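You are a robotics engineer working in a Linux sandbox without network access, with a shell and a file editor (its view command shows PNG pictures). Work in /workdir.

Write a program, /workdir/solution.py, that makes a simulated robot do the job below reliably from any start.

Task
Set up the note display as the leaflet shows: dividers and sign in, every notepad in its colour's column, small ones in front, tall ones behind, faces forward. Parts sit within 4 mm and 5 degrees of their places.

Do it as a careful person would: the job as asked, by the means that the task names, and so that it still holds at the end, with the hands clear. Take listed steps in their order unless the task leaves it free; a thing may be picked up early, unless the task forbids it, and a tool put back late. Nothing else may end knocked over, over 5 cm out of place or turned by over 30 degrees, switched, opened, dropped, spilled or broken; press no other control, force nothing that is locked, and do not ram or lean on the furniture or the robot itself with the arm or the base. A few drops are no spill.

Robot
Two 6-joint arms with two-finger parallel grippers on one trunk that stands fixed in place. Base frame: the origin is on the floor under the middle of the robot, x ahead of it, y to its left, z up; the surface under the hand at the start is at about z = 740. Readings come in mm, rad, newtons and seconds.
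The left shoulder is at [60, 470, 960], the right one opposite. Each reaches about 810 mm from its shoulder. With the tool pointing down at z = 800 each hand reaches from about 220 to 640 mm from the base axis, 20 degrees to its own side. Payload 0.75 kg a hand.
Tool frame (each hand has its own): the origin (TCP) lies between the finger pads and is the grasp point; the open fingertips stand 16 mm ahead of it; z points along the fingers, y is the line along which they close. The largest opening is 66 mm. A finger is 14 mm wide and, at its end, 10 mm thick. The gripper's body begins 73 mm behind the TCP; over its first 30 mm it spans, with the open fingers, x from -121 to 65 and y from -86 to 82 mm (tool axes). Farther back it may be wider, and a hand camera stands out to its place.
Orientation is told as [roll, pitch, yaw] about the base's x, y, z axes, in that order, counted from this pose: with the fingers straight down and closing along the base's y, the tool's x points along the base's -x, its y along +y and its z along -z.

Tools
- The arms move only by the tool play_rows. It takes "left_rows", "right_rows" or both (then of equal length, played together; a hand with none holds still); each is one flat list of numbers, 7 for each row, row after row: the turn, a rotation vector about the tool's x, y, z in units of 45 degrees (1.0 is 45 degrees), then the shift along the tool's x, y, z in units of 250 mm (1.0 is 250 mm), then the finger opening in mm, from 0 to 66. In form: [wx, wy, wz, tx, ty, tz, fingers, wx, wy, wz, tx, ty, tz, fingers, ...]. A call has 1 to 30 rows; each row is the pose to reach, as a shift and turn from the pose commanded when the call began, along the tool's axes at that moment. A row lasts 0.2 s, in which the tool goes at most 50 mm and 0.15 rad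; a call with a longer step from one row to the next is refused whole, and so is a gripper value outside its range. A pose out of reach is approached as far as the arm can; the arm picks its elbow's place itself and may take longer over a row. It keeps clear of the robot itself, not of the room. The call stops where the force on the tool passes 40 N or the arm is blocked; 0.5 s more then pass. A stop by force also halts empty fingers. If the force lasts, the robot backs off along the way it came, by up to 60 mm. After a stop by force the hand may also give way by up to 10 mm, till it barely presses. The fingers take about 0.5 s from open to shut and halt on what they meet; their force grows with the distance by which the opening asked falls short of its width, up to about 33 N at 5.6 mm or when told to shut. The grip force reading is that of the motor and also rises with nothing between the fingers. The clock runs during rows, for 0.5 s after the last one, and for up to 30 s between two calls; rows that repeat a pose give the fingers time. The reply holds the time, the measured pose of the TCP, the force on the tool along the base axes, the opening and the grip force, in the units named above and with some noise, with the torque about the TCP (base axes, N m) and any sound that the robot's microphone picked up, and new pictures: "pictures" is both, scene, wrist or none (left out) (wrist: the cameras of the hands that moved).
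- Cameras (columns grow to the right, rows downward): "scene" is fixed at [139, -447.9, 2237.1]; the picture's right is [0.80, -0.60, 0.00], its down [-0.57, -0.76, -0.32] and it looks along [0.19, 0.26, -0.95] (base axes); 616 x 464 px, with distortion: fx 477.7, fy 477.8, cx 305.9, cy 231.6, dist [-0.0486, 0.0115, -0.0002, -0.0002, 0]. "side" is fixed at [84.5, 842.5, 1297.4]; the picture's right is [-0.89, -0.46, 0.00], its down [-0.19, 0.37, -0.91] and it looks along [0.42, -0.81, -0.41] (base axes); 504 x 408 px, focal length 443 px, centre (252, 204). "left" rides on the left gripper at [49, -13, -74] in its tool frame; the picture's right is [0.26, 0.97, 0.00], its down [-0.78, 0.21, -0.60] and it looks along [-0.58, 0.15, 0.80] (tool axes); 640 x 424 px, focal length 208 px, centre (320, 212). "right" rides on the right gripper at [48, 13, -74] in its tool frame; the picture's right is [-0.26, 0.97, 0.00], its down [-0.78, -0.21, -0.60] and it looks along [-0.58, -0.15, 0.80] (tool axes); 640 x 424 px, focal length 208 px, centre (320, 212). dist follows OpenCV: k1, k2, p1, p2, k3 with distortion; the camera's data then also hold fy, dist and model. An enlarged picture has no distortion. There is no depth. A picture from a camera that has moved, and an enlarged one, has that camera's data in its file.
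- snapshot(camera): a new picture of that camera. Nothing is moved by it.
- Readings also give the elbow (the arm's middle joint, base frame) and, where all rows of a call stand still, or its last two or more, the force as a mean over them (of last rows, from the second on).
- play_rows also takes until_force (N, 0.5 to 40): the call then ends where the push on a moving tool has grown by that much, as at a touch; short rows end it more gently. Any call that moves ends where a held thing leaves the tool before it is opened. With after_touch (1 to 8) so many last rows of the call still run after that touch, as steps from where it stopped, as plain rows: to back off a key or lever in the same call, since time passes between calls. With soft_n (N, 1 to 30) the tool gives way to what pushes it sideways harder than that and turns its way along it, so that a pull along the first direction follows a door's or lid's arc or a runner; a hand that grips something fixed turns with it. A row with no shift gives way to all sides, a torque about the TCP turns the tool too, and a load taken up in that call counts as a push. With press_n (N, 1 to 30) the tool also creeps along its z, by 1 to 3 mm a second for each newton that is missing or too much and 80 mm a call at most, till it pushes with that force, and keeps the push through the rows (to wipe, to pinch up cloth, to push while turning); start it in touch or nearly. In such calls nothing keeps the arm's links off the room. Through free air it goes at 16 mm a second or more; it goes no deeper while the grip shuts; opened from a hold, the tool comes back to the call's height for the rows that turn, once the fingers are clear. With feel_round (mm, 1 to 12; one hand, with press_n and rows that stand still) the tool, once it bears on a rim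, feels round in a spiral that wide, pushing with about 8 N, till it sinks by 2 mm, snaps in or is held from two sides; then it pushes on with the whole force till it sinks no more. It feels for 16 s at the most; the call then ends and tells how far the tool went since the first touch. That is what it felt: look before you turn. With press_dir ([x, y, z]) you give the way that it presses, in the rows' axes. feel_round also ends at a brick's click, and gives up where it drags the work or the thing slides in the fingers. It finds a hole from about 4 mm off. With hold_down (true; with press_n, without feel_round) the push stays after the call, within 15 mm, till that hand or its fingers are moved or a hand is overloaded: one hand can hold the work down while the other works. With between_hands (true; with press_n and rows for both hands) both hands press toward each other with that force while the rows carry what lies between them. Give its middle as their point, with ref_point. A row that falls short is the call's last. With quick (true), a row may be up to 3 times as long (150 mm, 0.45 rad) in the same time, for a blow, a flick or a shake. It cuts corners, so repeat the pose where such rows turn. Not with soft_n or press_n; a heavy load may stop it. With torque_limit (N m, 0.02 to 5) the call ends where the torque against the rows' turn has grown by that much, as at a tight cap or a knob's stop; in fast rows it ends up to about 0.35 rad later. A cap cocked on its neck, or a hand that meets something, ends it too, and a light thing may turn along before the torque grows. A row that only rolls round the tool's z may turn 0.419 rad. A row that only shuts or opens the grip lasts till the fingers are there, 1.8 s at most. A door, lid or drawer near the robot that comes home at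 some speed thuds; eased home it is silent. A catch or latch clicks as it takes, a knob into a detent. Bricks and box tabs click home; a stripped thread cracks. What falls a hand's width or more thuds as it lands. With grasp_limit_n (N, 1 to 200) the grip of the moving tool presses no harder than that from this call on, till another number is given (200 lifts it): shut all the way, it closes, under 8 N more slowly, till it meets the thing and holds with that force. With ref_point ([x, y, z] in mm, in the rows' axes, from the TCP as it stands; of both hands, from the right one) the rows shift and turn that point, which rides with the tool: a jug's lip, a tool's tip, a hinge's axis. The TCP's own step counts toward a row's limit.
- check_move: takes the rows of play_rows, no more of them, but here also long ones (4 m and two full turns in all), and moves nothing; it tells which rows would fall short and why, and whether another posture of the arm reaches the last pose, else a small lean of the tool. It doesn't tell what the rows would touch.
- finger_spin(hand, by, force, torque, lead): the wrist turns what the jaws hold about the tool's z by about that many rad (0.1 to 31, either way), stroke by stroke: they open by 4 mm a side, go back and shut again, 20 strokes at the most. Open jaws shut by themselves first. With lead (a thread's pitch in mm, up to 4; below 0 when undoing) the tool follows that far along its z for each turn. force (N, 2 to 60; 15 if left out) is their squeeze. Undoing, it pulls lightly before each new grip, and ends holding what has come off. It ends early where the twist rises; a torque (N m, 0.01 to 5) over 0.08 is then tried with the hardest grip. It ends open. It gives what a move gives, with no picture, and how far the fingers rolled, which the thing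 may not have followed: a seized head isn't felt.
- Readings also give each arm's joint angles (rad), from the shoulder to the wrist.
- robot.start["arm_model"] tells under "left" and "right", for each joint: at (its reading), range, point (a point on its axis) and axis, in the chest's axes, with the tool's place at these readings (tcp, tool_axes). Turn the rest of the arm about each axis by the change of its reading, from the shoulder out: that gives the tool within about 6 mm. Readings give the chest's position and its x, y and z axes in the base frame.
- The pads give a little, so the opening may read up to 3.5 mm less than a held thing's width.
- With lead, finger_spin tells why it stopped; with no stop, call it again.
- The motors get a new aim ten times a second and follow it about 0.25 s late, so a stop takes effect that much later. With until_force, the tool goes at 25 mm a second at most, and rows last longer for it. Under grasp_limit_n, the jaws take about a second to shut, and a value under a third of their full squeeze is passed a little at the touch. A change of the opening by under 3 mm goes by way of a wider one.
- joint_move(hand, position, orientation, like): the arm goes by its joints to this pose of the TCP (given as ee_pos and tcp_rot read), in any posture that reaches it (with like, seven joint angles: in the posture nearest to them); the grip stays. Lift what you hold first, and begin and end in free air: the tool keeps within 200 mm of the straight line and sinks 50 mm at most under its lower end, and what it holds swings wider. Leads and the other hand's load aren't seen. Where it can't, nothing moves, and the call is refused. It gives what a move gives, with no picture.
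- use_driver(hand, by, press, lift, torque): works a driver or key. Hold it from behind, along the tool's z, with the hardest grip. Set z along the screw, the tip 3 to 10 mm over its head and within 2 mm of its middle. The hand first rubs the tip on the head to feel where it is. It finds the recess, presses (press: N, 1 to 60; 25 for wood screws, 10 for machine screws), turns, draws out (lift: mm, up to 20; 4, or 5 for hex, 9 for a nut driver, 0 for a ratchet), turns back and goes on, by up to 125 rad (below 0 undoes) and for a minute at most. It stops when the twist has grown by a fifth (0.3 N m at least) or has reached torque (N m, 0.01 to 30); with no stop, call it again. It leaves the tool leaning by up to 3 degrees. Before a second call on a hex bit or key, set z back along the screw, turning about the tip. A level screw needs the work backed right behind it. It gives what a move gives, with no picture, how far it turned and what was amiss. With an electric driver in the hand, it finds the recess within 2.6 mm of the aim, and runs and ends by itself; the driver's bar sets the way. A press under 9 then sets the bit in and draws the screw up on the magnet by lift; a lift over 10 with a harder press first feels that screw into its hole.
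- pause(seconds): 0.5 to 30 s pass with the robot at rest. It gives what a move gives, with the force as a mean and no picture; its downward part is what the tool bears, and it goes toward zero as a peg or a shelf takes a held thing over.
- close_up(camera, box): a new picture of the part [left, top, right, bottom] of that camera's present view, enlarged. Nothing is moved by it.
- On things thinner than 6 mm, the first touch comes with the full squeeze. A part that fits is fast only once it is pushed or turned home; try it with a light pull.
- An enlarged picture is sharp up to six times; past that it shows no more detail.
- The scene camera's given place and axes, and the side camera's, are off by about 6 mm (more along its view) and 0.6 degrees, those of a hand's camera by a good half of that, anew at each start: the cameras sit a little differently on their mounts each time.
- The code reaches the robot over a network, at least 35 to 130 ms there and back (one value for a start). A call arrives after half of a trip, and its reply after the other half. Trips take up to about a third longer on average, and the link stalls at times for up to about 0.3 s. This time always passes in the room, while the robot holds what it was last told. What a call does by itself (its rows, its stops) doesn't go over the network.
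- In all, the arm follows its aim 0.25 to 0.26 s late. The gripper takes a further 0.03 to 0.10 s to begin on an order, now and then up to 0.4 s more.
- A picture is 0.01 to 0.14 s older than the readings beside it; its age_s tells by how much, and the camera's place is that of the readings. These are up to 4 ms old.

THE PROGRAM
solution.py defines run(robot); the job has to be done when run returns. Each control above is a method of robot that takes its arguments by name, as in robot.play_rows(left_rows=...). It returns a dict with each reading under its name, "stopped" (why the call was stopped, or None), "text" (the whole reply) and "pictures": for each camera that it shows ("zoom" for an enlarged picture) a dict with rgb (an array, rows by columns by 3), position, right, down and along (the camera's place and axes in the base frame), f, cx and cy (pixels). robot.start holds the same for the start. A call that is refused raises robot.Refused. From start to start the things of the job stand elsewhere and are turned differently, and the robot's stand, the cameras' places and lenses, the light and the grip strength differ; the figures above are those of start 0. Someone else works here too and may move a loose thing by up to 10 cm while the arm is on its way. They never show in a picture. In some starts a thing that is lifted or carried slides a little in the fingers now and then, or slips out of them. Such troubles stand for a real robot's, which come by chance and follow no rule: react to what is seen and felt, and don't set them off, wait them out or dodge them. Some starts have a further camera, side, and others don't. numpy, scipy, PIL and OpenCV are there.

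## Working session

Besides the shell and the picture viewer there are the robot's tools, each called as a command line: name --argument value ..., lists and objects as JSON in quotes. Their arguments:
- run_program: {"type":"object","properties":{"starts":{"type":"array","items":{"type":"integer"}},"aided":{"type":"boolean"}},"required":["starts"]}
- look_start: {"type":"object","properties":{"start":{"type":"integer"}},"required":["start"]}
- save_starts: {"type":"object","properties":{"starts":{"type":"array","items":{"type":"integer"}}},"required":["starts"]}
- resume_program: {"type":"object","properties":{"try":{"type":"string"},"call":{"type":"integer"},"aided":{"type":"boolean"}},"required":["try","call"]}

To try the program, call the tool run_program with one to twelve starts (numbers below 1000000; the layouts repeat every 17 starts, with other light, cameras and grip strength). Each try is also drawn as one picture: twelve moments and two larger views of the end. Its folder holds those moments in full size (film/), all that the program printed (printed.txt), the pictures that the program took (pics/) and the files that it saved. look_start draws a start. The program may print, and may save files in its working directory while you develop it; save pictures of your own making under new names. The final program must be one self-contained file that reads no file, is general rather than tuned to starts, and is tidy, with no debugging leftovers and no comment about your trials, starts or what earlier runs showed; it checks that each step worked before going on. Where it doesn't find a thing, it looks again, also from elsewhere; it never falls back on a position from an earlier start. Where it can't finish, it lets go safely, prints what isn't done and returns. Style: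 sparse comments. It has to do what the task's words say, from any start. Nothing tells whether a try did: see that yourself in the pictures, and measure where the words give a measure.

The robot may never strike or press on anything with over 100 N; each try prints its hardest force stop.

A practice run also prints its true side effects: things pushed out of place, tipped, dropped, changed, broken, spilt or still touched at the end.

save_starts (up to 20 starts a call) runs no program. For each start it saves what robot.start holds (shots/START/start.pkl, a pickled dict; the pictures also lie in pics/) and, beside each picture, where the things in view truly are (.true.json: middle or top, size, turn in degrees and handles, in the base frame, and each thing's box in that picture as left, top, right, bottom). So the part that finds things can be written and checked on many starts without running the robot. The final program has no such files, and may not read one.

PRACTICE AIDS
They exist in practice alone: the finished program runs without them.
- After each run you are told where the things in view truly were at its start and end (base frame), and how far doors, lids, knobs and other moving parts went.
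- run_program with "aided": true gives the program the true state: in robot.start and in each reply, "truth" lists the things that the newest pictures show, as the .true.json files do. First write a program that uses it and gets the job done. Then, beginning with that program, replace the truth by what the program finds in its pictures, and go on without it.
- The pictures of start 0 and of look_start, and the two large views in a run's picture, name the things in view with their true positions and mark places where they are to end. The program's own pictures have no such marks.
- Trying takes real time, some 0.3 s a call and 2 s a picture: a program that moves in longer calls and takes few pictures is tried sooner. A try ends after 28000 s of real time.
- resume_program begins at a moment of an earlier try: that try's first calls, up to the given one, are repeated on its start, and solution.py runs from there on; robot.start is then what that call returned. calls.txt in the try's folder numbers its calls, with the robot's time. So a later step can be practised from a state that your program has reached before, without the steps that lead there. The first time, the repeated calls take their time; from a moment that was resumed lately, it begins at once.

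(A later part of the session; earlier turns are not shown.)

```bash
cd /workdir; cat src/c_vision.py src/c_search.py
```

```text
# ---------------------------------------------------------------- pictures

PAINT = {
    'wood': (150, 115, 75), 'rack': (105, 72, 38), 'case': (105, 113, 125), 'floor': (42, 40, 38),
    'hole': (40, 27, 15), 'white': (205, 203, 198), 'finger': (35, 35, 35), 'print': (60, 32, 26),
    'yellow': (190, 180, 75), 'blue': (115, 170, 195), 'green': (145, 190, 125), 'pink': (215, 125, 130),
}
CHROMA = np.eye(3) - 1 / 3


class View:
    """A picture and the frame of the camera that took it."""

    def __init__(self, picture, camera):
        self.camera, self.f = camera, float(picture['f'])
        self.centre = np.array([picture['cx'], picture['cy']]) - .5
        rgb = np.ascontiguousarray(picture['rgb'][:, :, :3])
        if picture.get('dist') is not None:
            K = np.array([[self.f, 0, self.centre[0]], [0, self.f, self.centre[1]], [0, 0, 1]])
            rgb = cv2.undistort(rgb, K, np.array(picture['dist'], float))
        self.size = np.array(rgb.shape[1::-1])
        self.image = cv2.GaussianBlur(rgb.astype(np.float32), (0, 0), .7)
        self._gaps, self.hiders = None, []
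        self.n = TRUTH.get('pics', 0) - 1  # dev

    def freeze(self, arms):
        """Keeps the camera and the arms as they are now, so that the view holds after they have moved."""
        self.camera = Node(self.camera.world())
        self.hiders = [Node(node.world(), None, node.shape) for arm in arms for node in arm.bodies]
        return self

    def project(self, local):
        return local[..., :2] / np.maximum(local[..., 2:], 1e-3) * self.f + self.centre

    def pixel(self, points):
        return self.project(apply(inv(self.camera.world()), points))

    def rays(self, px):
        return np.c_[(px - self.centre) / self.f, np.ones(len(px))] @ self.camera.world()[:3, :3].T

    def inside(self, px, margin=3):
        return ((px > margin) & (px < self.size - 1 - margin)).all(-1)

    def colours(self, px):
        grid = px.reshape(len(px), -1, 2).astype(np.float32)
        got = cv2.remap(self.image, grid[..., 0], grid[..., 1], cv2.INTER_LINEAR, borderMode=cv2.BORDER_REPLICATE)
        return got.reshape(px.shape[:-1] + (3,))

    def gaps(self):
        """For 16 directions of rising brightness, and 8 without sign, the distance to the next such edge."""
        if self._gaps is None:
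            soft = np.log(cv2.GaussianBlur(self.image, (0, 0), .7) + 15)
            gx, gy = (cv2.Sobel(soft, cv2.CV_32F, *d) / 8 for d in ((1, 0), (0, 1)))
            dx, dy = gx[..., 0], gy[..., 0]
            for k in (1, 2):
                steeper = gx[..., k] ** 2 + gy[..., k] ** 2 > dx ** 2 + dy ** 2
                dx, dy = np.where(steeper, gx[..., k], dx), np.where(steeper, gy[..., k], dy)
            y, x = np.nonzero(cv2.Canny((dx * 4000).astype(np.int16), (dy * 4000).astype(np.int16), 50, 100, L2gradient=True))
            dx, dy = dx[y, x], dy[y, x]
            angle = np.arctan2(dy, dx) + np.pi * (dx * gx[y, x].sum(1) + dy * gy[y, x].sum(1) < 0)
            self._gaps = np.full((24, self.size[1] + 2, self.size[0] + 2), 255, np.uint8)
            for k in range(16):
                blank, like = np.ones(soft.shape[:2], np.uint8), np.cos(angle - k * np.pi / 8) > .945
                blank[y[like], x[like]] = 0
                self._gaps[k, 1:-1, 1:-1] = cv2.convertScaleAbs(np.minimum(cv2.distanceTransform(blank, cv2.DIST_L2, 3), 64), alpha=4, beta=-.4)
            self._gaps[16:] = np.minimum(self._gaps[:8], self._gaps[8:16])
        return self._gaps


def close_view(robot, name, wide, points, least=.2):
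    """An enlarged picture of the part of a view that holds these points."""
    px = wide.pixel(points)
    lo, hi = np.clip(px.min(0), 0, wide.size), np.clip(px.max(0), 0, wide.size)
    half = wide.size * np.clip(((hi - lo) / wide.size).max(), least, 1) / 2
    middle = np.clip((lo + hi) / 2, half, wide.size - half)
    reply = robot.close_up(camera=name, box=np.round(np.r_[middle - half, middle + half]).astype(int).tolist())
    return View(reply['pictures']['zoom'], wide.camera)


def cast(origin, rays, bodies):
    """Where rays first meet the bodies: distance in ray lengths, body, solid and the face's normal."""
    n = len(rays)
    depth, body, solid, normal = np.full(n, np.inf), np.full(n, -1), np.zeros(n, int), np.tile(UP, (n, 1))
    frames, middles, halves = bounds(bodies)
    middles -= origin
    along = middles @ (rays / norm(rays, axis=1, keepdims=True)).T
    passing = np.maximum(along, 0) ** 2 >= ((middles ** 2).sum(1) - (halves ** 2).sum(1))[:, None]
    for b in np.flatnonzero(passing.any(1)):
        W, shape, near = frames[b], bodies[b].shape, np.flatnonzero(passing[b])
        o, d = (origin - W[:3, 3]) @ W[:3, :3], W[:3, :3].T @ rays[near].T + 1e-12
        t0, t1 = (shape.lo - o)[:, None] / d, (shape.hi - o)[:, None] / d
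        within = np.maximum(np.minimum(t0, t1).max(0), 0) <= np.maximum(t0, t1).min(0)
        if not within.any():
            continue
        near, planes = near[within], shape.planes
        slope = planes[..., :3] @ d[:, within] + 1e-12
        t = -(planes[..., :3] @ o + planes[..., 3])[..., None] / slope
        entering = np.where(slope < 0, t, -np.inf)
        enter = entering.max(1)
        enter[(enter > np.where(slope > 0, t, np.inf).min(1)) | (enter < 0)] = np.inf
        closer = np.flatnonzero(enter.min(0) < depth[near])
        k, hit = enter[:, closer].argmin(0), near[closer]
        depth[hit], body[hit], solid[hit] = enter[k, closer], b, k
        normal[hit] = planes[k, entering[k, :, closer].argmax(1), :3] @ W[:3, :3].T
    return depth, body, solid, normal


def stuff_at(bodies, body, solid):
    names = [node.colour if s.stuff == 'paper' else s.stuff for node in bodies for s in node.shape.solids] + [None]
    starts = np.cumsum([0] + [len(node.shape.solids) for node in bodies])
    return np.array(names, dtype='U8')[starts[body] + solid]


class Marks:
    """The points on the bodies' edges that a view should show, and the change of colour expected across each."""

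    def __init__(self, view, bodies, spacing=5., only=None):
        self.view, self.bodies = view, bodies + view.hiders
        bodies, C = self.bodies, view.camera.world()
        eye, found = C[:3, 3], []
        for b, node in enumerate(bodies):
            if only is not None and node not in only:
                continue
            s, M = node.shape, inv(C) @ node.world()
            local, ray = apply(M, s.at), s.at - inv(M)[:3, 3]
            px = view.project(local)
            length = norm(view.project(local + s.step @ M[:3, :3].T) - px, axis=1)
            ok = (s.drawn & (local[:, 2] > 15) & view.inside(px, 6) & (length * local[:, 2] > .25 * view.f)
                  & (np.minimum((ray * s.side_a).sum(1), (ray * s.side_b).sum(1)) < 0))
            i = np.flatnonzero(ok)
            i = i[np.diff(np.floor(np.cumsum(np.r_[spacing / 2, length[i]]) / spacing)) > 0]
            found.append(np.c_[np.full(len(i), b), s.owner[i], s.at[i], s.step[i]])
        found = np.vstack(found)
        self.body, self.solid = found[:, 0].astype(int), found[:, 1].astype(int)
        self.at, self.step = found[:, 2:5], found[:, 5:]
        self.update()
        rays = view.rays(self.px)
        self.keep((cast(eye, rays, bodies)[0] - self.depth) * norm(rays, axis=1) > -.6)
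        rays = view.rays(np.vstack([self.px - 1.5 * self.normal, self.px + 1.5 * self.normal]))
        depth, body, solid, normal = cast(eye, rays, bodies)
        stuff = stuff_at(bodies, body, solid)
        ground = eye + rays * ((TABLE - eye[2]) / np.minimum(rays[:, 2], -1e-6))[:, None]
        stuff[(body < 0) & (norm(ground - np.tile(self.world, (2, 1)), axis=1) < 110)] = 'wood'
        names, which = np.unique(stuff, return_inverse=True)
        paint = np.log([PAINT.get(n, (np.nan,) * 3) for n in names]).reshape(-1, 3)[which] + .3 * (np.clip(normal[:, 2:], -.5, 1) - 1)
        (sa, sb), (na, nb), (pa, pb), (da, db) = (np.split(a, 2) for a in (stuff, normal, paint, depth))
        own = stuff_at(bodies, self.body, self.solid)
        flat = (sa == sb) & ((na * nb).sum(1) > .9)
        hidden = (sa == 'mask') | (sb == 'mask') | (((sa == 'finger') | (sb == 'finger')) & (own != 'finger'))
        self.change = np.nan_to_num(pb - pa)
        self.change[(sa == sb) & (np.abs(na[:, 2] - nb[:, 2]) < .5)] = 0
        self.change[sa == 'finger'], self.change[sb == 'finger'] = 1, -1
        self.keep(~hidden & ~(flat & (np.abs(np.minimum(da, 1e5) - np.minimum(db, 1e5)) < 8))
                  & ~((sa == 'finger') & (sb == 'finger')))

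    def keep(self, which):
        for name in ('body', 'solid', 'at', 'step', 'world', 'depth', 'px', 'normal', 'change'):
            if hasattr(self, name):
                setattr(self, name, getattr(self, name)[which])

    def update(self):
        W = np.array([node.world() for node in self.bodies])[self.body]
        self.world = np.einsum('nij,nj->ni', W[:, :3, :3], self.at) + W[:, :3, 3]
        local = apply(inv(self.view.camera.world()), self.world)
        self.depth, self.px = local[:, 2], self.view.project(local)
        along = self.view.pixel(self.world + .1 * np.einsum('nij,nj->ni', W[:, :3, :3], self.step)) - self.px
        self.normal = along[:, ::-1] * [-1, 1] / norm(along, axis=1, keepdims=True)

    def kinds(self):
        """Which of the view's maps of gaps each point belongs to."""
        bright = self.change.mean(1)
        turned = np.arctan2(self.normal[:, 1], self.normal[:, 0]) + np.pi * (bright < 0)
        kind = np.round(turned / (np.pi / 8)).astype(int) % 16
        return np.where(np.abs(bright) > .25, kind, 16 + kind % 8)

    def motion(self, free):
        """How far each point moves in the picture for each free way of the frames."""
        view, columns = self.view, []
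        C = view.camera.world()
        for node, L in free:
            W = node.world()
            sign = np.array([b.under(node) for b in self.bodies], float)[self.body] - view.camera.under(node)
            w, v = (W[:3, :3] @ L[:3]).T, (W[:3, :3] @ L[3:]).T
            columns.append((np.cross(w[None], (self.world - W[:3, 3])[:, None]) + v) * sign[:, None, None])
        d = np.concatenate(columns, 1) @ C[:3, :3]
        return (view.f * d[..., :2] - (self.px - view.centre)[:, None] * d[..., 2:]) / self.depth[:, None, None]

    def edges(self, reach):
        """The edges that cross each point's normal: their offsets and how well they suit."""
        s = np.arange(-reach - 3, reach + 3.1, .5)
        line = self.px[:, None] + s[:, None] * self.normal[:, None]
        along = self.normal[:, None, ::-1] * [1, -1]
        strip = sum(self.view.colours(line + a * along) for a in (-2, -1, 0, 1, 2)) / 5
        slope = norm(strip[:, 2:] - strip[:, :-2], axis=2)
        a, b, c = slope[:, 2:-4], slope[:, 3:-3], slope[:, 4:-2]
        offset = s[4:-4] + .25 * np.clip((c - a) / np.maximum(2 * b - a - c, 1e-6), -1, 1)
        change = np.log((strip[:, 7:-1] + 10) / (strip[:, 1:-7] + 10))
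        strength = b / (strip[:, 4:-4].mean(2) + 15)
        weight = np.where((b >= a) & (b > c) & (strength > .015), strength / (strength + .06), 0)
        scale = CHROMA + .6 / 3
        seen, meant = change @ scale, (self.change @ scale)[:, None]
        size = norm(meant, axis=2)
        agree = (seen * meant).sum(2) / (norm(seen, axis=2) * size + 1e-9)
        weight *= np.where(size > .05, np.clip(.55 + .7 * agree, .05, 1), .7) * self.view.inside(line[:, 4:-4], 2)
        best = np.argsort(-weight, 1)[:, :5]
        return np.take_along_axis(offset, best, 1), np.take_along_axis(weight, best, 1)


class Fit:
    """Moves free frames, each with its spread, till the bodies' edges lie on those of the views."""

    def __init__(self, views, bodies, free, only=None):
        self.views, self.bodies, self.free, self.only = views, bodies, free, only
        self.rest = [node.T.copy() for node, L in free]
        self.cuts = np.cumsum([0] + [L.shape[1] for node, L in free])
        self.d = np.zeros(self.cuts[-1])
        self.score, self.hits = 0., []
        self.cov = np.eye(len(self.d))

    def set(self, d):
        self.d = d
        for (node, L), T, a, b in zip(self.free, self.rest, self.cuts, self.cuts[1:]):
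            node.T = T @ twist(L @ d[a:b])

    def marks(self, spacing):
        found = [Marks(view, self.bodies, spacing, self.only) for view in self.views]
        return [m for m in found if len(m.px)]

    def guesses(self, count=4, tries=6000, spacing=9., width=1.3):
        """The best few values of the free frames by distance to edges of like direction, with their scores."""
        marks = self.marks(spacing)
        if not marks:
            return []
        rng = np.random.default_rng(0)
        parts = []
        for m in marks:
            m.keep(rng.permutation(len(m.px))[:350])
            parts.append((m, m.motion(self.free), m.kinds()))
        J = np.concatenate([j for m, j, kind in parts])
        gain, axes = np.linalg.eigh(np.einsum('nki,nli->kl', J, J) / len(J))
        gain = np.sqrt(np.maximum(gain, 1e-9))

        def rate(D, radius):
            table = np.exp(-.5 * (np.arange(256) / 4 / radius) ** 2).astype(np.float32)
            total = 0
            for m, j, kind in parts:
                gaps = m.view.gaps()
                x, y = (np.clip(m.px[:, i] + 1.5 + (D - self.d) @ j[..., i].T, 0, m.view.size[i] + 1).astype(np.int32)
                        for i in (0, 1))
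                total = total + table[gaps[kind, y, x]].sum(1)
            return total / len(J) - .002 * (D ** 2).sum(1)

        radius = np.clip(gain.max() / 5, 1.5, 5)
        D = self.d + rng.normal(size=(tries, len(gain))) * width * np.minimum(1, gain / radius) @ axes.T
        while True:
            order = np.argsort(-rate(D, radius))[:600]
            kept = []
            for d in D[order]:
                if all(norm((d - k) @ axes * gain) > 2.2 * radius for k in kept):
                    kept.append(d)
                    if len(kept) == 3 * count:
                        break
            if radius < 1.3:
                kept = np.array(kept[:count])
                return list(zip(rate(kept, radius), kept))
            step = np.minimum(.7 * radius / gain, .6)
            D = np.vstack([k + np.vstack([0 * k, rng.normal(size=(200, len(gain))) * step @ axes.T]) for k in kept])
            radius *= .72

    def refine(self, reaches=(6, 3), spacing=5.):
        for reach in reaches:
            marks = self.marks(spacing)
            if not marks:
                self.score, self.hits = 0., []
                return self
            J = np.concatenate([np.einsum('nki,ni->nk', m.motion(self.free), m.normal) for m in marks])
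            offset, weight = (np.concatenate(a) for a in zip(*(m.edges(reach) for m in marks)))
            noise = np.concatenate([np.hypot(.6, .2 * m.view.f / m.depth) for m in marks])
            step = np.zeros(len(self.d))
            for wide in np.r_[np.linspace(reach * .45, 0, 7), 0, 0]:
                miss = offset - (J @ step)[:, None]
                sigma = np.hypot(noise, wide)
                like = weight * np.exp(-.5 * (miss / sigma[:, None]) ** 2)
                like /= like.sum(1, keepdims=True) + .12
                w = 1 / (2.5 * sigma) ** 2
                H = J.T @ (J * (w * like.sum(1))[:, None]) + np.eye(len(step))
                step += np.linalg.solve(H, J.T @ (w * (like * miss).sum(1)) - self.d - step)
            self.set(self.d + step)
        self.cov, self.score = np.linalg.inv(H), like.sum(1).mean()
        self.hits = list(zip(marks, np.split(like.sum(1), np.cumsum([len(m.px) for m in marks]))))
        return self

    def share(self, nodes, camera=None):
        """The share of these bodies' edges that lie on edges of the pictures (of one camera, if given)."""
        wanted = np.array([body in nodes for body in self.bodies])
        hits = np.concatenate([[]] + [hit[wanted[m.body]] for m, hit in self.hits if camera in (None, m.view.camera)])
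        return hits.sum() / (len(hits) + 2)

    def search(self, count=3, **options):
        results = []
        for d in [self.d] + [d for rating, d in self.guesses(count, **options)]:
            self.set(d)
            self.refine((5, 3), 9.)
            results.append((self.score - .002 * self.d @ self.d, self.d))
        self.set(max(results, key=lambda r: r[0])[1])
        return self.refine((4, 3))

    def spread_of(self, node):
        k = [n for n, L in self.free].index(node)
        a, b = self.cuts[k:k + 2]
        return self.free[k][1] @ np.linalg.cholesky(self.cov[a:b, a:b])


def best_fit(views, bodies, part, doubt, starts):
    """The best of the fits of one part from these poses."""
    rated = []
    for T in starts:
        part.T = T
        fit = Fit(views, bodies, [(part, doubt)], [part])
        rated.append((max(fit.guesses(1, 1500) + [(0, None)], key=lambda g: g[0])[0] if len(starts) > 3 else 0, len(rated), fit))
    found = []
    for rating, i, fit in sorted(rated, reverse=True)[:3]:
        fit.set(fit.d)
        found.append((fit.search().share([part]), i, fit))
    fit = max(found)[2]
    fit.set(fit.d)
    return fit


def comb(view, root, bodies, xs, ys, yaws, step=4., count=5):
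    """Looks over a patch of the table for a thing that stands on it, puts it there and gives the score."""
    grid = np.array(list(itertools.product(np.arange(*xs, step), np.arange(*ys, step), [0])), np.float32)
    middle, C, found = grid.mean(0), view.camera.world(), []
    radius = .6 * step * view.f / norm(C[:3, 3] - middle - TABLE * UP)
    table = np.exp(-.5 * (np.arange(256) / 4 / radius) ** 2).astype(np.float32)
    offsets = ((grid - middle) @ C[:3, :3]).astype(np.float32)[:, None]
    for yaw in yaws:
        root.T = shift(middle[0], middle[1], TABLE) @ turn(z=yaw)
        m = Marks(view, bodies, 7.)
        if not len(m.px):
            continue
        m.keep(np.random.default_rng(0).permutation(len(m.px))[:220])
        px = view.project(apply(inv(C), m.world).astype(np.float32) + offsets)
        x, y = (np.clip(px[..., i] + 1.5, 0, view.size[i] + 1).astype(np.int32) for i in (0, 1))
        rating = table[view.gaps()[m.kinds(), y, x]].mean(1)
        found += [(rating[i], *grid[i, :2], yaw) for i in np.argsort(-rating)[:30]]
    kept, results = [], [(0., root.T)]
    for rating, x, y, yaw in sorted(found, reverse=True):
        if len(kept) < count and all(np.hypot(x - a, y - b) + 2 * abs(yaw - c) > 14 for a, b, c in kept):
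            kept.append((x, y, yaw))
            root.T = shift(x, y, TABLE) @ turn(z=yaw)
            results.append((Fit([view], bodies, [(root, spread((.5, .5, 3), 5))]).refine((5, 3, 3)).score, root.T))
    score, root.T = max(results, key=lambda r: r[0])
    return score


# ---------------------------------------------------------------- looking for a part that fell

TINTS = {
    'wood': (167, 132, 92), 'rack': (106, 79, 50), 'case': (94, 98, 102), 'floor': (42, 40, 38), 'hole': (71, 56, 34),
    'white': (189, 177, 160), 'print': (78, 54, 50), 'yellow': (158, 142, 70), 'blue': (102, 127, 136), 'green': (131, 141, 95),
    'pink': (174, 110, 103),
}


class Clues:
    """For a view, where the known bodies don't account for its colours and those of a lost part do."""
    STEP = 3

    def __init__(self, view, bodies, stuffs=(), before=None):
        self.view = view
        xs, ys = (np.arange(1, n, self.STEP) for n in view.size)
        px = np.stack(np.meshgrid(xs, ys), 2)
        eye, self.rays = view.camera.world()[:3, 3], view.rays(px.reshape(-1, 2))
        depth, body, solid, normal = (np.concatenate(a) for a in zip(*(cast(eye, r, bodies) for r in np.array_split(self.rays, 8))))
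        self.depth, known = depth.reshape(px.shape[:2]), stuff_at(bodies, body, solid).reshape(px.shape[:2])
        seen = self.seen = np.log(cv2.blur(view.image, (2, 2))[px[..., 1], px[..., 0]] + 8)
        usual = {s: np.median(seen[known == s], 0) for s in TINTS if (known == s).sum() > 40}
        casts = [usual[s] - np.log(np.add(TINTS[s], 8)) for s in usual if s not in ('hole', 'floor', 'print')]
        light = np.median(casts, 0) if casts else 0

        def misfit(s):
            d = seen - usual.get(s, np.log(np.add(TINTS[s], 8)) + light)
            bright = d.mean(2)
            return (norm(d @ CHROMA, axis=2) / (.13 if s == 'print' else .07)) ** 2 + np.where(bright > 0, bright / .3, bright / .45) ** 2

        def near(mask):
            return cv2.dilate(mask.astype(np.uint8), np.ones((3, 3))) > 0

        ground = np.min([np.where(near(known == s), misfit(s), 16) for s in TINTS], 0)
        blind = near(~np.isin(known, list(TINTS)))
        if before is not None:
            same, d = ~near(np.abs(np.minimum(self.depth, 1e4) - np.minimum(before.depth, 1e4)) > 3), seen - before.seen
            d -= np.median(d[same], 0)
            changed = (norm(d @ CHROMA, axis=2) / .05) ** 2 + np.where(d.mean(2) > 0, d.mean(2) / .08, d.mean(2) / .35) ** 2
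            ground, blind = np.where(same, np.minimum(changed, 16), ground), blind & ~same
        self.maps = np.array([np.where(blind, 0, np.clip((ground - np.minimum(misfit(s), 16)) / 6, -1, 1)) for s in stuffs], np.float32)

    def scale(self, point):
        """Cells for each mm at this point."""
        return self.view.f / self.STEP / apply(inv(self.view.camera.world()), point)[2]

    def spots(self):
        """The area of each patch of the part's colours, and a point on what lies behind it."""
        strong = cv2.morphologyEx((self.maps.max(0) > .6).astype(np.uint8), cv2.MORPH_OPEN, np.ones((2, 2)))
        area = strong * np.minimum(self.depth * self.STEP / self.view.f, 10) ** 2
        patches = (cv2.connectedComponents(cv2.dilate(strong, np.ones((3, 3))))[1] * strong).ravel()
        eye, areas = self.view.camera.world()[:3, 3], np.bincount(patches, area.ravel())
        return [(areas[k], eye + self.rays[patches == k].mean(0) * np.median(self.depth.ravel()[patches == k]))
                for k in np.flatnonzero(areas > 150)]


class Outline:
    """Points on a part's faces, with their areas as vectors and their stuffs, to lay over the clues."""

    def __init__(self, part):
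        self.part, points, areas, names = part, [], [], []
        for solid in part.shape.solids:
            for plane in solid.planes:
                face = solid.points[np.abs(solid.points @ plane[:3] + plane[3]) < 1e-4]
                frame = np.linalg.svd(face - face.mean(0))[2][:2]
                flat = (face - face.mean(0)) @ frame.T
                size = np.ptp(flat, axis=0)
                cells = np.ceil(size / 11)
                grid = np.array(list(itertools.product(*((np.arange(n) + .5) / n for n in cells)))) * size + flat.min(0)
                for p in grid @ frame + face.mean(0):
                    depths = [(s.planes @ np.r_[p + .05 * plane[:3], 1]).max() for s in part.shape.solids]
                    if min(depths) > 0 and (solid.planes @ np.r_[p, 1]).max() < .01 and size.min() > 1:
                        points.append(p - part.middle)
                        areas.append(plane[:3] * np.prod(size / cells))
                        names.append(part.colour if solid.stuff == 'paper' else solid.stuff)
        self.points, self.areas = np.array(points, np.float32), np.array(areas, np.float32)
        self.stuffs, self.kinds = np.unique(names, return_inverse=True)

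    def rate(self, clues, R, places, blur, every=1):
        """For these turns and places of the middle: the clues that the part covers, less what speaks against it, and its area in view."""
        R, points, total, seen = R.astype(np.float32), self.points[::every], 0, 0
        for clue in clues:
            C = clue.view.camera.world().astype(np.float32)
            M = (C[:3, :3].T @ R).transpose(0, 2, 1)
            local = points @ M + ((places - C[:3, 3]) @ C[:3, :3]).astype(np.float32)[:, None]
            x, y = (np.clip(a / clue.STEP + 1, 0, n + 1).astype(np.int32)
                    for a, n in zip(np.moveaxis(clue.view.project(local), 2, 0), clue.depth.shape[::-1]))
            shown = np.maximum(0, -np.einsum('nki,nki->nk', self.areas[::every] @ M, local)) / norm(local, axis=2)
            shown *= local[..., 2] < np.pad(clue.depth, 1)[y, x] + blur
            maps = np.array([np.pad(cv2.GaussianBlur(m, (0, 0), blur * clue.scale(places.mean(0))), 1) for m in clue.maps])
            total, seen = total + (shown * maps[self.kinds[::every], y, x]).sum(1), seen + shown.sum(1)
        return total * every, seen * every

    def cover(self, clues):
        """How well the part, as it lies now, suits the clues, from -1 to 1."""
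        W = self.part.world()
        total, seen = self.rate(clues, W[None, :3, :3], apply(W, [self.part.middle]), 1.2)
        return total[0] / (seen[0] + 500)

    def poses(self, clues, bodies, near, count=5):
        """The poses about this point that suit the clues best without cutting into the bodies."""
        rng, reach = np.random.default_rng(0), np.arange(-198, 200, 4.)
        depth = cast(np.r_[near[:2], TABLE + 1e5], corners(reach, reach, [-1e5]) / 1e5, bodies)[0]
        relief = cv2.erode(TABLE + np.maximum(1e5 - depth, 0).reshape(len(reach), -1), np.ones((3, 3)))

        def rate(turns, places, blur, every):
            R = turns.as_matrix()
            p = self.points[::2 * every] @ R.transpose(0, 2, 1).astype(np.float32) + places[:, None].astype(np.float32)
            x, y = (np.clip((p[..., i] - near[i] + 200) / 4, 0, len(reach) - 1).astype(np.int32) for i in (0, 1))
            sunk = np.clip((relief[x, y] - p[..., 2]) / blur - .5, 0, 8)
            return self.rate(clues, R, places, blur, every)[0] - 200 * sunk.max(1) - 3000 * sunk.mean(1)

        turns = Rotation.random(30000, random_state=0)
        places = near + rng.normal(size=(len(turns), 3)) * 22 + 15 * UP
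        order = np.argsort(-rate(turns, places, 7, 3))
        for keep, degrees, mm in ((240, 14, 9), (160, 10, 7), (100, 7, 5), (60, 5, 3.5), (40, 4, 2.5), (30, 3, 2), (24, 2, 1.5), (20, 1.5, 1)):
            each = 6000 // keep
            which = np.repeat(order[:keep], each)
            steps = rng.normal(size=(len(which), 6)) * (np.arange(len(which)) % each > 0)[:, None] * rng.uniform(.2, 1, (len(which), 1))
            turns, places = Rotation.from_rotvec(steps[:, :3] * degrees * DEG) * turns[which], places[which] + steps[:, 3:] * mm
            rating = rate(turns, places, max(mm / 2, 1.2), 2 if mm > 4 else 1)
            order = rating.reshape(keep, each).argmax(1) + each * np.arange(keep)
            order = order[np.argsort(-rating[order])]
        kept = []
        for i in order:
            T = pose(turns[i].as_matrix(), places[i]) @ shift(*-self.part.middle)
            if len(kept) < count and all(norm(gap(T, other) * WEIGHTS) > 25 for other in kept):
                kept.append(T)
        return kept
```

```bash
cd /workdir; cat src/d_kin.py src/e_arm.py
```

```text
# ---------------------------------------------------------------- the arms' joints

DOWN = np.diag([-1., 1., -1.])
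JOINTS = [0, 1, 3, 4, 5, 6]
FRICTION = np.array([3, 0, 0, 3, 4, 4]) / 1000
SAG = np.array([0, 47, 23, 70, 0, 0]) / 1000
SCATTER = np.array([1.2, 2, 2, 1.5, 1.5, 1.5]) / 1000


def tool_pose(reading, hand):
    return pose(Rotation.from_euler('xyz', reading[hand + '_tcp_rot']).as_matrix() @ DOWN, reading[hand + '_ee_pos'])


def nearest_turn(M):
    u, _, v = np.linalg.svd(M)
    return u @ v


def camera_pose(picture):
    return pose(nearest_turn(np.array([picture[k] for k in ('right', 'down', 'along')]).T), picture['position'])


class Joints:
    def __init__(self, start, hand):
        model, self.side = start['arm_model'][hand], 1 if hand == 'right' else -1
        self.at, self.range, self.axis, point = (np.array(model[k], float)[JOINTS] for k in ('at', 'range', 'axis', 'point'))
        chest = pose(nearest_turn(np.array(start['chest axes']).T), start['chest position'])
        self.point = apply(chest, point)
        self.axis = self.axis @ chest[:3, :3].T / norm(self.axis, axis=1, keepdims=True)
        self.tool = chest @ pose(nearest_turn(np.array(model['tool_axes']).T), model['tcp'])
        self.shoulder = self.point[1]
        self.wrist = apply(inv(self.tool), self.point[4])
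        self.upper, self.fore = np.diff(self.chain(np.zeros(6))[2][[1, 2, 4]], axis=0)

    def chain(self, q):
        R, p, axes, points = np.eye(3), np.zeros(3), [], []
        for angle, axis, point in zip(q - self.at, self.axis, self.point):
            axes.append(R @ axis)
            points.append(R @ point + p)
            R = R @ rot(axis * angle)
            p = points[-1] - R @ point
        return pose(R, p) @ self.tool, np.array(axes), np.array(points)

    def forward(self, q):
        """The tool's pose, and its turn and shift (base axes) for each joint."""
        T, axes, points = self.chain(q)
        return T, np.c_[axes, np.cross(axes, T[:3, 3] - points)].T

    def links(self, q):
        """The frames of the upper arm and the forearm."""
        T, axes, points = self.chain(q)
        return [aimed(points[b] - points[a], axes[1], points[a]) for a, b in ((1, 2), (2, 4))]

    def guess(self, T):
        """The posture for this pose, in closed form, with the elbow up and the forearm least twisted."""
        out, a, b = apply(T, self.wrist) - self.shoulder, norm(self.upper), norm(self.fore)
        d, crook = min(norm(out), a + b - 1), np.arctan2(self.upper[0], self.upper[2])
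        heading, bend = np.arctan2(out[1], out[0]), np.arccos((d * d - a * a - b * b) / (2 * a * b))
        lean = np.arctan2(norm(out[:2]), out[2]) - np.arctan2(b * np.sin(bend), a + b * np.cos(bend))
        R = (rot(heading * UP) @ rot([0, lean + bend, 0])).T @ T[:3, :3]
        k = -1 if R[0, 2] < -.2 * abs(R[1, 2]) else 1
        return np.array([self.side * heading, lean - crook, bend + crook, self.side * np.arctan2(k * R[1, 2], k * R[0, 2]),
                         k * np.arccos(np.clip(R[2, 2], -1, 1)), self.side * np.arctan2(k * R[2, 1], -k * R[2, 0])])

    def solve(self, T, q):
        for _ in range(40):
            now, J = self.forward(q)
            miss = gap(now, T)
            if norm(miss * WEIGHTS) < .003:
                break
            J = J * WEIGHTS[:, None]
            step = np.linalg.solve(J.T @ J + 4 * np.eye(6), J.T @ (miss * WEIGHTS))
            q = q + step / max(1, np.abs(step).max() / .3)
        return q

    def displaced(self, q, by):
        """This posture with the wrist shifted, as far as the arm reaches, and the wrist's joints left as they are."""
        T = self.forward(q)[0]
        return np.clip(np.r_[(q + self.guess(shift(*by) @ T) - self.guess(T))[:3], q[3:]], *(self.range + [.1, -.1]).T)

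    def stretch(self, T):
        return norm(apply(T, self.wrist) - self.shoulder)


WEIGHTS = np.array([200, 200, 200, 1, 1, 1.])


def gap(A, B):
    """The turn and shift from one pose to another, in base axes."""
    return np.r_[rotvec(B[:3, :3] @ A[:3, :3].T), B[:3, 3] - A[:3, 3]]


def moved(T, by):
    return pose(rot(by[:3]) @ T[:3, :3], T[:3, 3] + by[3:])



class Trouble(Exception):
    pass


class Lost(Trouble):
    pass


class Regression:
    """A Gaussian process over an arm's postures: a linear part, and one that holds only near a posture."""

    def __init__(self, length, most):
        self.length, self.most, self.seen, self.factor = length, most, [], None

    def near(self, a, b):
        d = norm((a[:, None] - b) * [1, 1, 1, .5, .5, .3], axis=2) / self.length
        return (1 + d) * np.exp(-d)

    def add(self, q, linear, local, value, noise):
        self.seen.append((q, linear, local, value, noise))
        if len(self.seen) > self.most:
            Q = np.array([s[0] for s in self.seen])
            del self.seen[np.triu(self.near(Q, Q), 1)[:self.most // 2].sum(1).argmax()]
        qs, linear, local, values, noises = zip(*self.seen)
        self.Q, self.linear, self.local, self.n = np.array(qs), np.vstack(linear), np.vstack(local), len(value)
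        K = np.kron(self.near(self.Q, self.Q), np.ones((self.n, self.n))) * (self.local @ self.local.T)
        self.factor = cho_factor(K + self.linear @ self.linear.T + block_diag(*noises))
        self.weights = cho_solve(self.factor, np.concatenate(values))

    def link(self, q, linear, local):
        return linear @ self.linear.T + np.repeat(self.near(q[None], self.Q), self.n) * (local @ self.local.T)

    def mean(self, q, linear, local):
        return self.link(q, linear, local) @ self.weights if self.seen else np.zeros(len(linear))

    def doubt(self, q, linear, local):
        K = linear @ linear.T + local @ local.T
        if self.seen:
            link = self.link(q, linear, local)
            K = K - link @ cho_solve(self.factor, link.T)
        return K


class Arm:
    """One arm. It learns how far its true pose is from its readings, and how far each joint trails its command."""

    def __init__(self, robot, hand):
        self.robot, self.hand, self.joints = robot, hand, Joints(robot.start, hand)
        self.side = self.joints.side
        self.tool = Node(np.eye(4), None, hand_shape(self.side))
        self.fingers = [Node(np.eye(4), self.tool, finger_shape(k)) for k in (-1, 1)]
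        self.links = [Node(np.eye(4), None, LINK) for _ in range(2)]
        self.bodies = [self.tool] + self.fingers + self.links
        self.camera = Node(inv(tool_pose(robot.start, hand)) @ camera_pose(robot.start['pictures'][hand]), self.tool)
        self.error = Regression(.25, 70)
        self.lags = [Regression(.2, 40) for _ in range(6)]
        self.grip, self.held, self.command, self.way, self.stopped = 66., None, None, np.ones(6), None
        self.empty_force, self.least_force, self.retreat = 0., 0., None
        self.update(robot.start)

    def update(self, reply):
        self.read, self.q = tool_pose(reply, self.hand), np.array(reply[self.hand + '_joint angles'])[JOINTS]
        self.opening, self.force = reply[self.hand + '_opening'], reply[self.hand + '_finger_force']
        self.tool.T = moved(self.read, self.error.mean(*self.error_terms(self.q)))
        for k, finger in zip((-1, 1), self.fingers):
            finger.T = shift(y=k * self.opening / 2)
        for link, T in zip(self.links, self.joints.links(self.q)):
            link.T = T

    def error_terms(self, q):
        T, J = self.joints.forward(q)
        base = np.eye(6)
        base[3:, :3] = np.cross(T[:3, 3] - [450, 0, TABLE], np.eye(3))
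        own = np.kron(np.eye(2), T[:3, :3])
        return (q, np.c_[J * .035, base * np.repeat([.008, 8], 3), own * np.repeat([.01, 2.5], 3)],
                np.c_[J * .002, np.diag(np.repeat([.007, 1.5], 3))])

    def doubt(self):
        """The spread of the tool's true pose, in its own axes."""
        own = np.kron(np.eye(2), self.tool.T[:3, :3])
        K = own.T @ self.error.doubt(*self.error_terms(self.q)) @ own
        return np.linalg.cholesky(2 * K + np.diag(np.repeat([.006, 1.], 3)) ** 2)

    def learn(self, L):
        """Takes the tool's present pose, with this spread, as seen."""
        L = np.kron(np.eye(2), self.tool.T[:3, :3]) @ L
        self.error.add(*self.error_terms(self.q), gap(self.read, self.tool.T), L @ L.T + np.diag(np.repeat([.001, .15], 3)) ** 2)

    def lag_terms(self, q, way):
        T, J = self.joints.forward(q)
        load = (J[5] + np.cross(J[:3].T, T[:3, :3] @ self.joints.wrist * .7)[:, 2]) / 500
        usual = -way * FRICTION - SAG * load * np.where(way * load > 0, 1, [1, .07, -.2, 1, 1, 1])
        return usual, [(q, np.array([[1, w, g, w * g]]) * s, np.array([[1, w]]) * .6 * s)
                       for w, g, s in zip(way, load, [.001, .004, .003, .002, .002, .002])]

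    def lag(self, q, way):
        usual, terms = self.lag_terms(q, way)
        return usual + [r.mean(*t)[0] for r, t in zip(self.lags, terms)]

    def lag_now(self):
        return np.linalg.solve(self.joints.forward(self.q)[1], gap(self.command, self.read))

    def posture(self, T, q=None):
        """The joint angles at which the tool truly has this pose."""
        q = self.joints.solve(T, self.q if q is None else q)
        for _ in range(2):
            q = self.joints.solve(moved(T, -self.error.mean(*self.error_terms(q))), q)
        return q

    def best_posture(self, T):
        """A posture for this pose, wherever the arm is now, or None if it is out of reach."""
        q = self.posture(T, self.joints.guess(moved(T, -self.error.mean(*self.error_terms(self.joints.guess(T))))))
        inside = (q > self.joints.range[:, 0] + .12).all() and (q < self.joints.range[:, 1] - .12).all()
        return q if inside and norm(gap(self.true_pose(q), T) * WEIGHTS) < 1 else None

    def ghost(self, T, opening):
        tool = Node(T, None, self.tool.shape)
        return [tool] + [Node(shift(y=k * opening / 2), tool, f.shape) for k, f in zip((-1, 1), self.fingers)]

    def ghost_at(self, q):
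        """The whole arm, with what it holds, in this posture."""
        hand = self.ghost(self.true_pose(q), self.opening if self.held else self.grip)
        held = [Node(self.held.T, hand[0], self.held.shape)] if self.held else []
        return hand + held + [Node(T, None, LINK) for T in self.joints.links(q)]

    def true_pose(self, q):
        return moved(self.joints.forward(q)[0], self.error.mean(*self.error_terms(q)))

    def jump(self, T):
        """Goes by the joints through free air; afterwards the command is known."""
        angles = Rotation.from_matrix(T[:3, :3] @ DOWN).as_euler('xyz')
        self.update(self.robot.joint_move(hand=self.hand, position=T[:3, 3].tolist(), orientation=angles.tolist()))
        self.command = T

    def commands(self, postures, free):
        """The poses to command so that the joints pass through these postures in spite of their friction."""
        here = self.joints.solve(self.read, self.q)
        lag, turned_at, last, out = self.lag_now(), here.copy(), here, []
        total = np.abs(np.diff([here] + list(postures), axis=0)).sum(0)
        for q in postures:
            going = free & (total > .001) & (np.abs(q - last) > 1e-5)
            way = np.where(going, np.sign(q - last), self.way)
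            turned_at = np.where(way != self.way, last, turned_at)
            lag, last, self.way = np.where(going, self.lag(q, way), lag), q, way
            T, J = self.joints.forward(q)
            out.append(moved(T, -J @ lag))
        return out, going, turned_at

    def play(self, poses, **options):
        path = []
        for T in poses:
            last = path[-1] if path else self.command
            step = untwist(inv(last) @ T)
            n = int(max(norm(step[:3]) / .14, norm(step[3:]) / 47)) + 1
            path += [blend(last, T, (i + 1) / n) for i in range(n)]
        while path:
            part, path = path[:30], path[30:]
            rows = [np.r_[untwist(inv(self.command) @ T) / np.repeat([np.pi / 4, 250], 3), self.grip] for T in part]
            reply = self.robot.play_rows(**{self.hand + '_rows': np.ravel(rows).tolist()}, **options)
            self.command, self.stopped = part[-1], reply['stopped']
            self.update(reply)
            if self.stopped:
                trace('STOPPED', self.hand, reply['stopped'], reply['text'][:300])  # dev
                self.command = self.read
            if self.held and self.opening < 2 and self.force < self.least_force:
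                self.least_force = -np.inf
                raise Trouble(f'the {self.held} slipped in the fingers')
            if self.stopped:
                return False
        return True

    def follow(self, postures, touching=False, free=True):
        poses, going, turned_at = self.commands(postures, free)
        if not self.play(poses):
            return False
        MOVES.append((self.hand, touching, self.q, turned_at, postures[-1], self.joints.solve(self.read, self.q), going, self.way, self.lag_now(), self.lag_terms(self.q, self.way)[0], len(postures)))  # dev
        if not touching:
            now = self.joints.solve(self.read, self.q)
            usual, terms = self.lag_terms(self.q, self.way)
            for j, miss in enumerate(self.lag_now() - usual):
                went, asked = ((q - turned_at)[j] * self.way[j] for q in (now, postures[-1]))
                if went > .002 or (asked > .002 and going[j]):
                    stuck = 0 if went > .002 else .002 * self.way[j]
                    self.lags[j].add(*terms[j], [miss - stuck], np.eye(1) * (1.2 * SCATTER[j]) ** 2)
        return True

    def line(self, *goals, step=20., touching=False):
        """Takes the tool along straight lines through these true poses."""
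        postures, last, q = [], self.tool.T, self.q
        for T in goals:
            d = untwist(inv(last) @ T)
            n = int(max(norm(d[:3]) * 300, norm(d[3:])) / step) + 1
            for i in range(n):
                q = self.posture(blend(last, T, (i + 1) / n), q)
                postures.append(q)
            last = T
        return self.follow(postures, touching)

    def swing(self, *stops, step=30.):
        """The postures that take the joints evenly through these."""
        stops = np.array((self.q,) + stops)
        places = [self.joints.forward(q)[0] for q in stops]
        lengths = [max(norm(d[:3]) * 300, norm(d[3:]), 1) for d in map(gap, places, places[1:])]
        along = np.cumsum([0] + list(np.maximum(lengths, np.abs(np.diff(stops, axis=0)).max(1) * 300)))
        s = np.linspace(0, 1, int(along[-1] / step) + 4)[1:]
        s = along[-1] * (.5 * s + .5 * s * s * (3 - 2 * s))
        return np.array([np.interp(s, along, angles) for angles in stops.T]).T

    def measure(self, T, point, within, degrees):
        """The way to this pose and the joints' effect on it, at a point of the tool and in units of the tolerance."""
        W = np.eye(6)
        W[3:, :3] = np.cross(self.tool.T[:3, :3] @ point, np.eye(3))
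        W /= np.r_[np.broadcast_to(degrees, 3) * DEG, within][:, None]
        return W @ gap(self.tool.T, T), W @ self.joints.forward(self.q)[1]

    def nudge(self, T, point=(0, 0, 0), within=(1, 1, 1), degrees=1., touching=False):
        """A short move by those joints that help more than their friction harms."""
        miss, J = self.measure(T, point, within, degrees)
        options = []
        for used in list(itertools.product((0, 1), repeat=6))[1:]:
            dq = np.linalg.lstsq(J * used, miss, rcond=None)[0]
            scatter = used * np.where(np.sign(dq) == self.way, SCATTER, 1.6 * SCATTER)
            options.append((norm(J @ dq - miss) ** 2 + norm(J * scatter) ** 2, tuple(dq), used))
        cost, dq, used = min(options)
        s = np.linspace(0, 1, int(norm(gap(self.tool.T, T)[3:]) / 5) + 2)[1:, None]
        return self.follow(self.joints.solve(self.read, self.q) + s * dq, touching, np.array(used, bool))

    def settle(self, T, point=(0, 0, 0), within=(1, 1, 1), degrees=1., tries=4, touching=False):
        """Corrects the pose till that point of the tool is within so many mm (base axes); gives the miss in these units."""
        for k in range(tries + 1):
            miss = np.abs(self.measure(T, point, within, degrees)[0]).max()
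            if miss < 1 or k == tries:
                trace('  settled', k, self.measure(T, point, (1, 1, 1), 1)[0])  # dev
                return miss
            if not self.nudge(T, point, within, degrees, touching):
                return np.inf

    def squeeze(self, opening, **options):
        self.grip = float(opening)
        return self.play([self.command] * 2, **options)

    def shut_on(self, thick):
        """Shuts the fingers and tells whether they met something so thick. A card shows only in the motor's force."""
        self.squeeze(0)
        self.least_force = min(.9 * self.force, 1.12 * self.empty_force)
        return abs(self.opening - thick) < 1.8 and self.force > 1.03 * self.empty_force

    def withdraw(self, step=8.):
        """Goes back the way the hand came, out of a slot or off a part."""
        if self.retreat is not None:
            if self.held is None and self.grip == 0:
                self.squeeze(self.opening + 12)
            self.line(self.retreat, step=step, touching=step < 10)
            self.retreat = None

    def view(self, points=None):
        """A picture of the hand's camera; with points, a close one of them."""
        if points is None:
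            reply = self.robot.snapshot(camera=self.hand)
            self.wide = View(reply['pictures'][self.hand], self.camera)
            return self.wide
        return close_view(self.robot, self.hand, self.wide, points)
```

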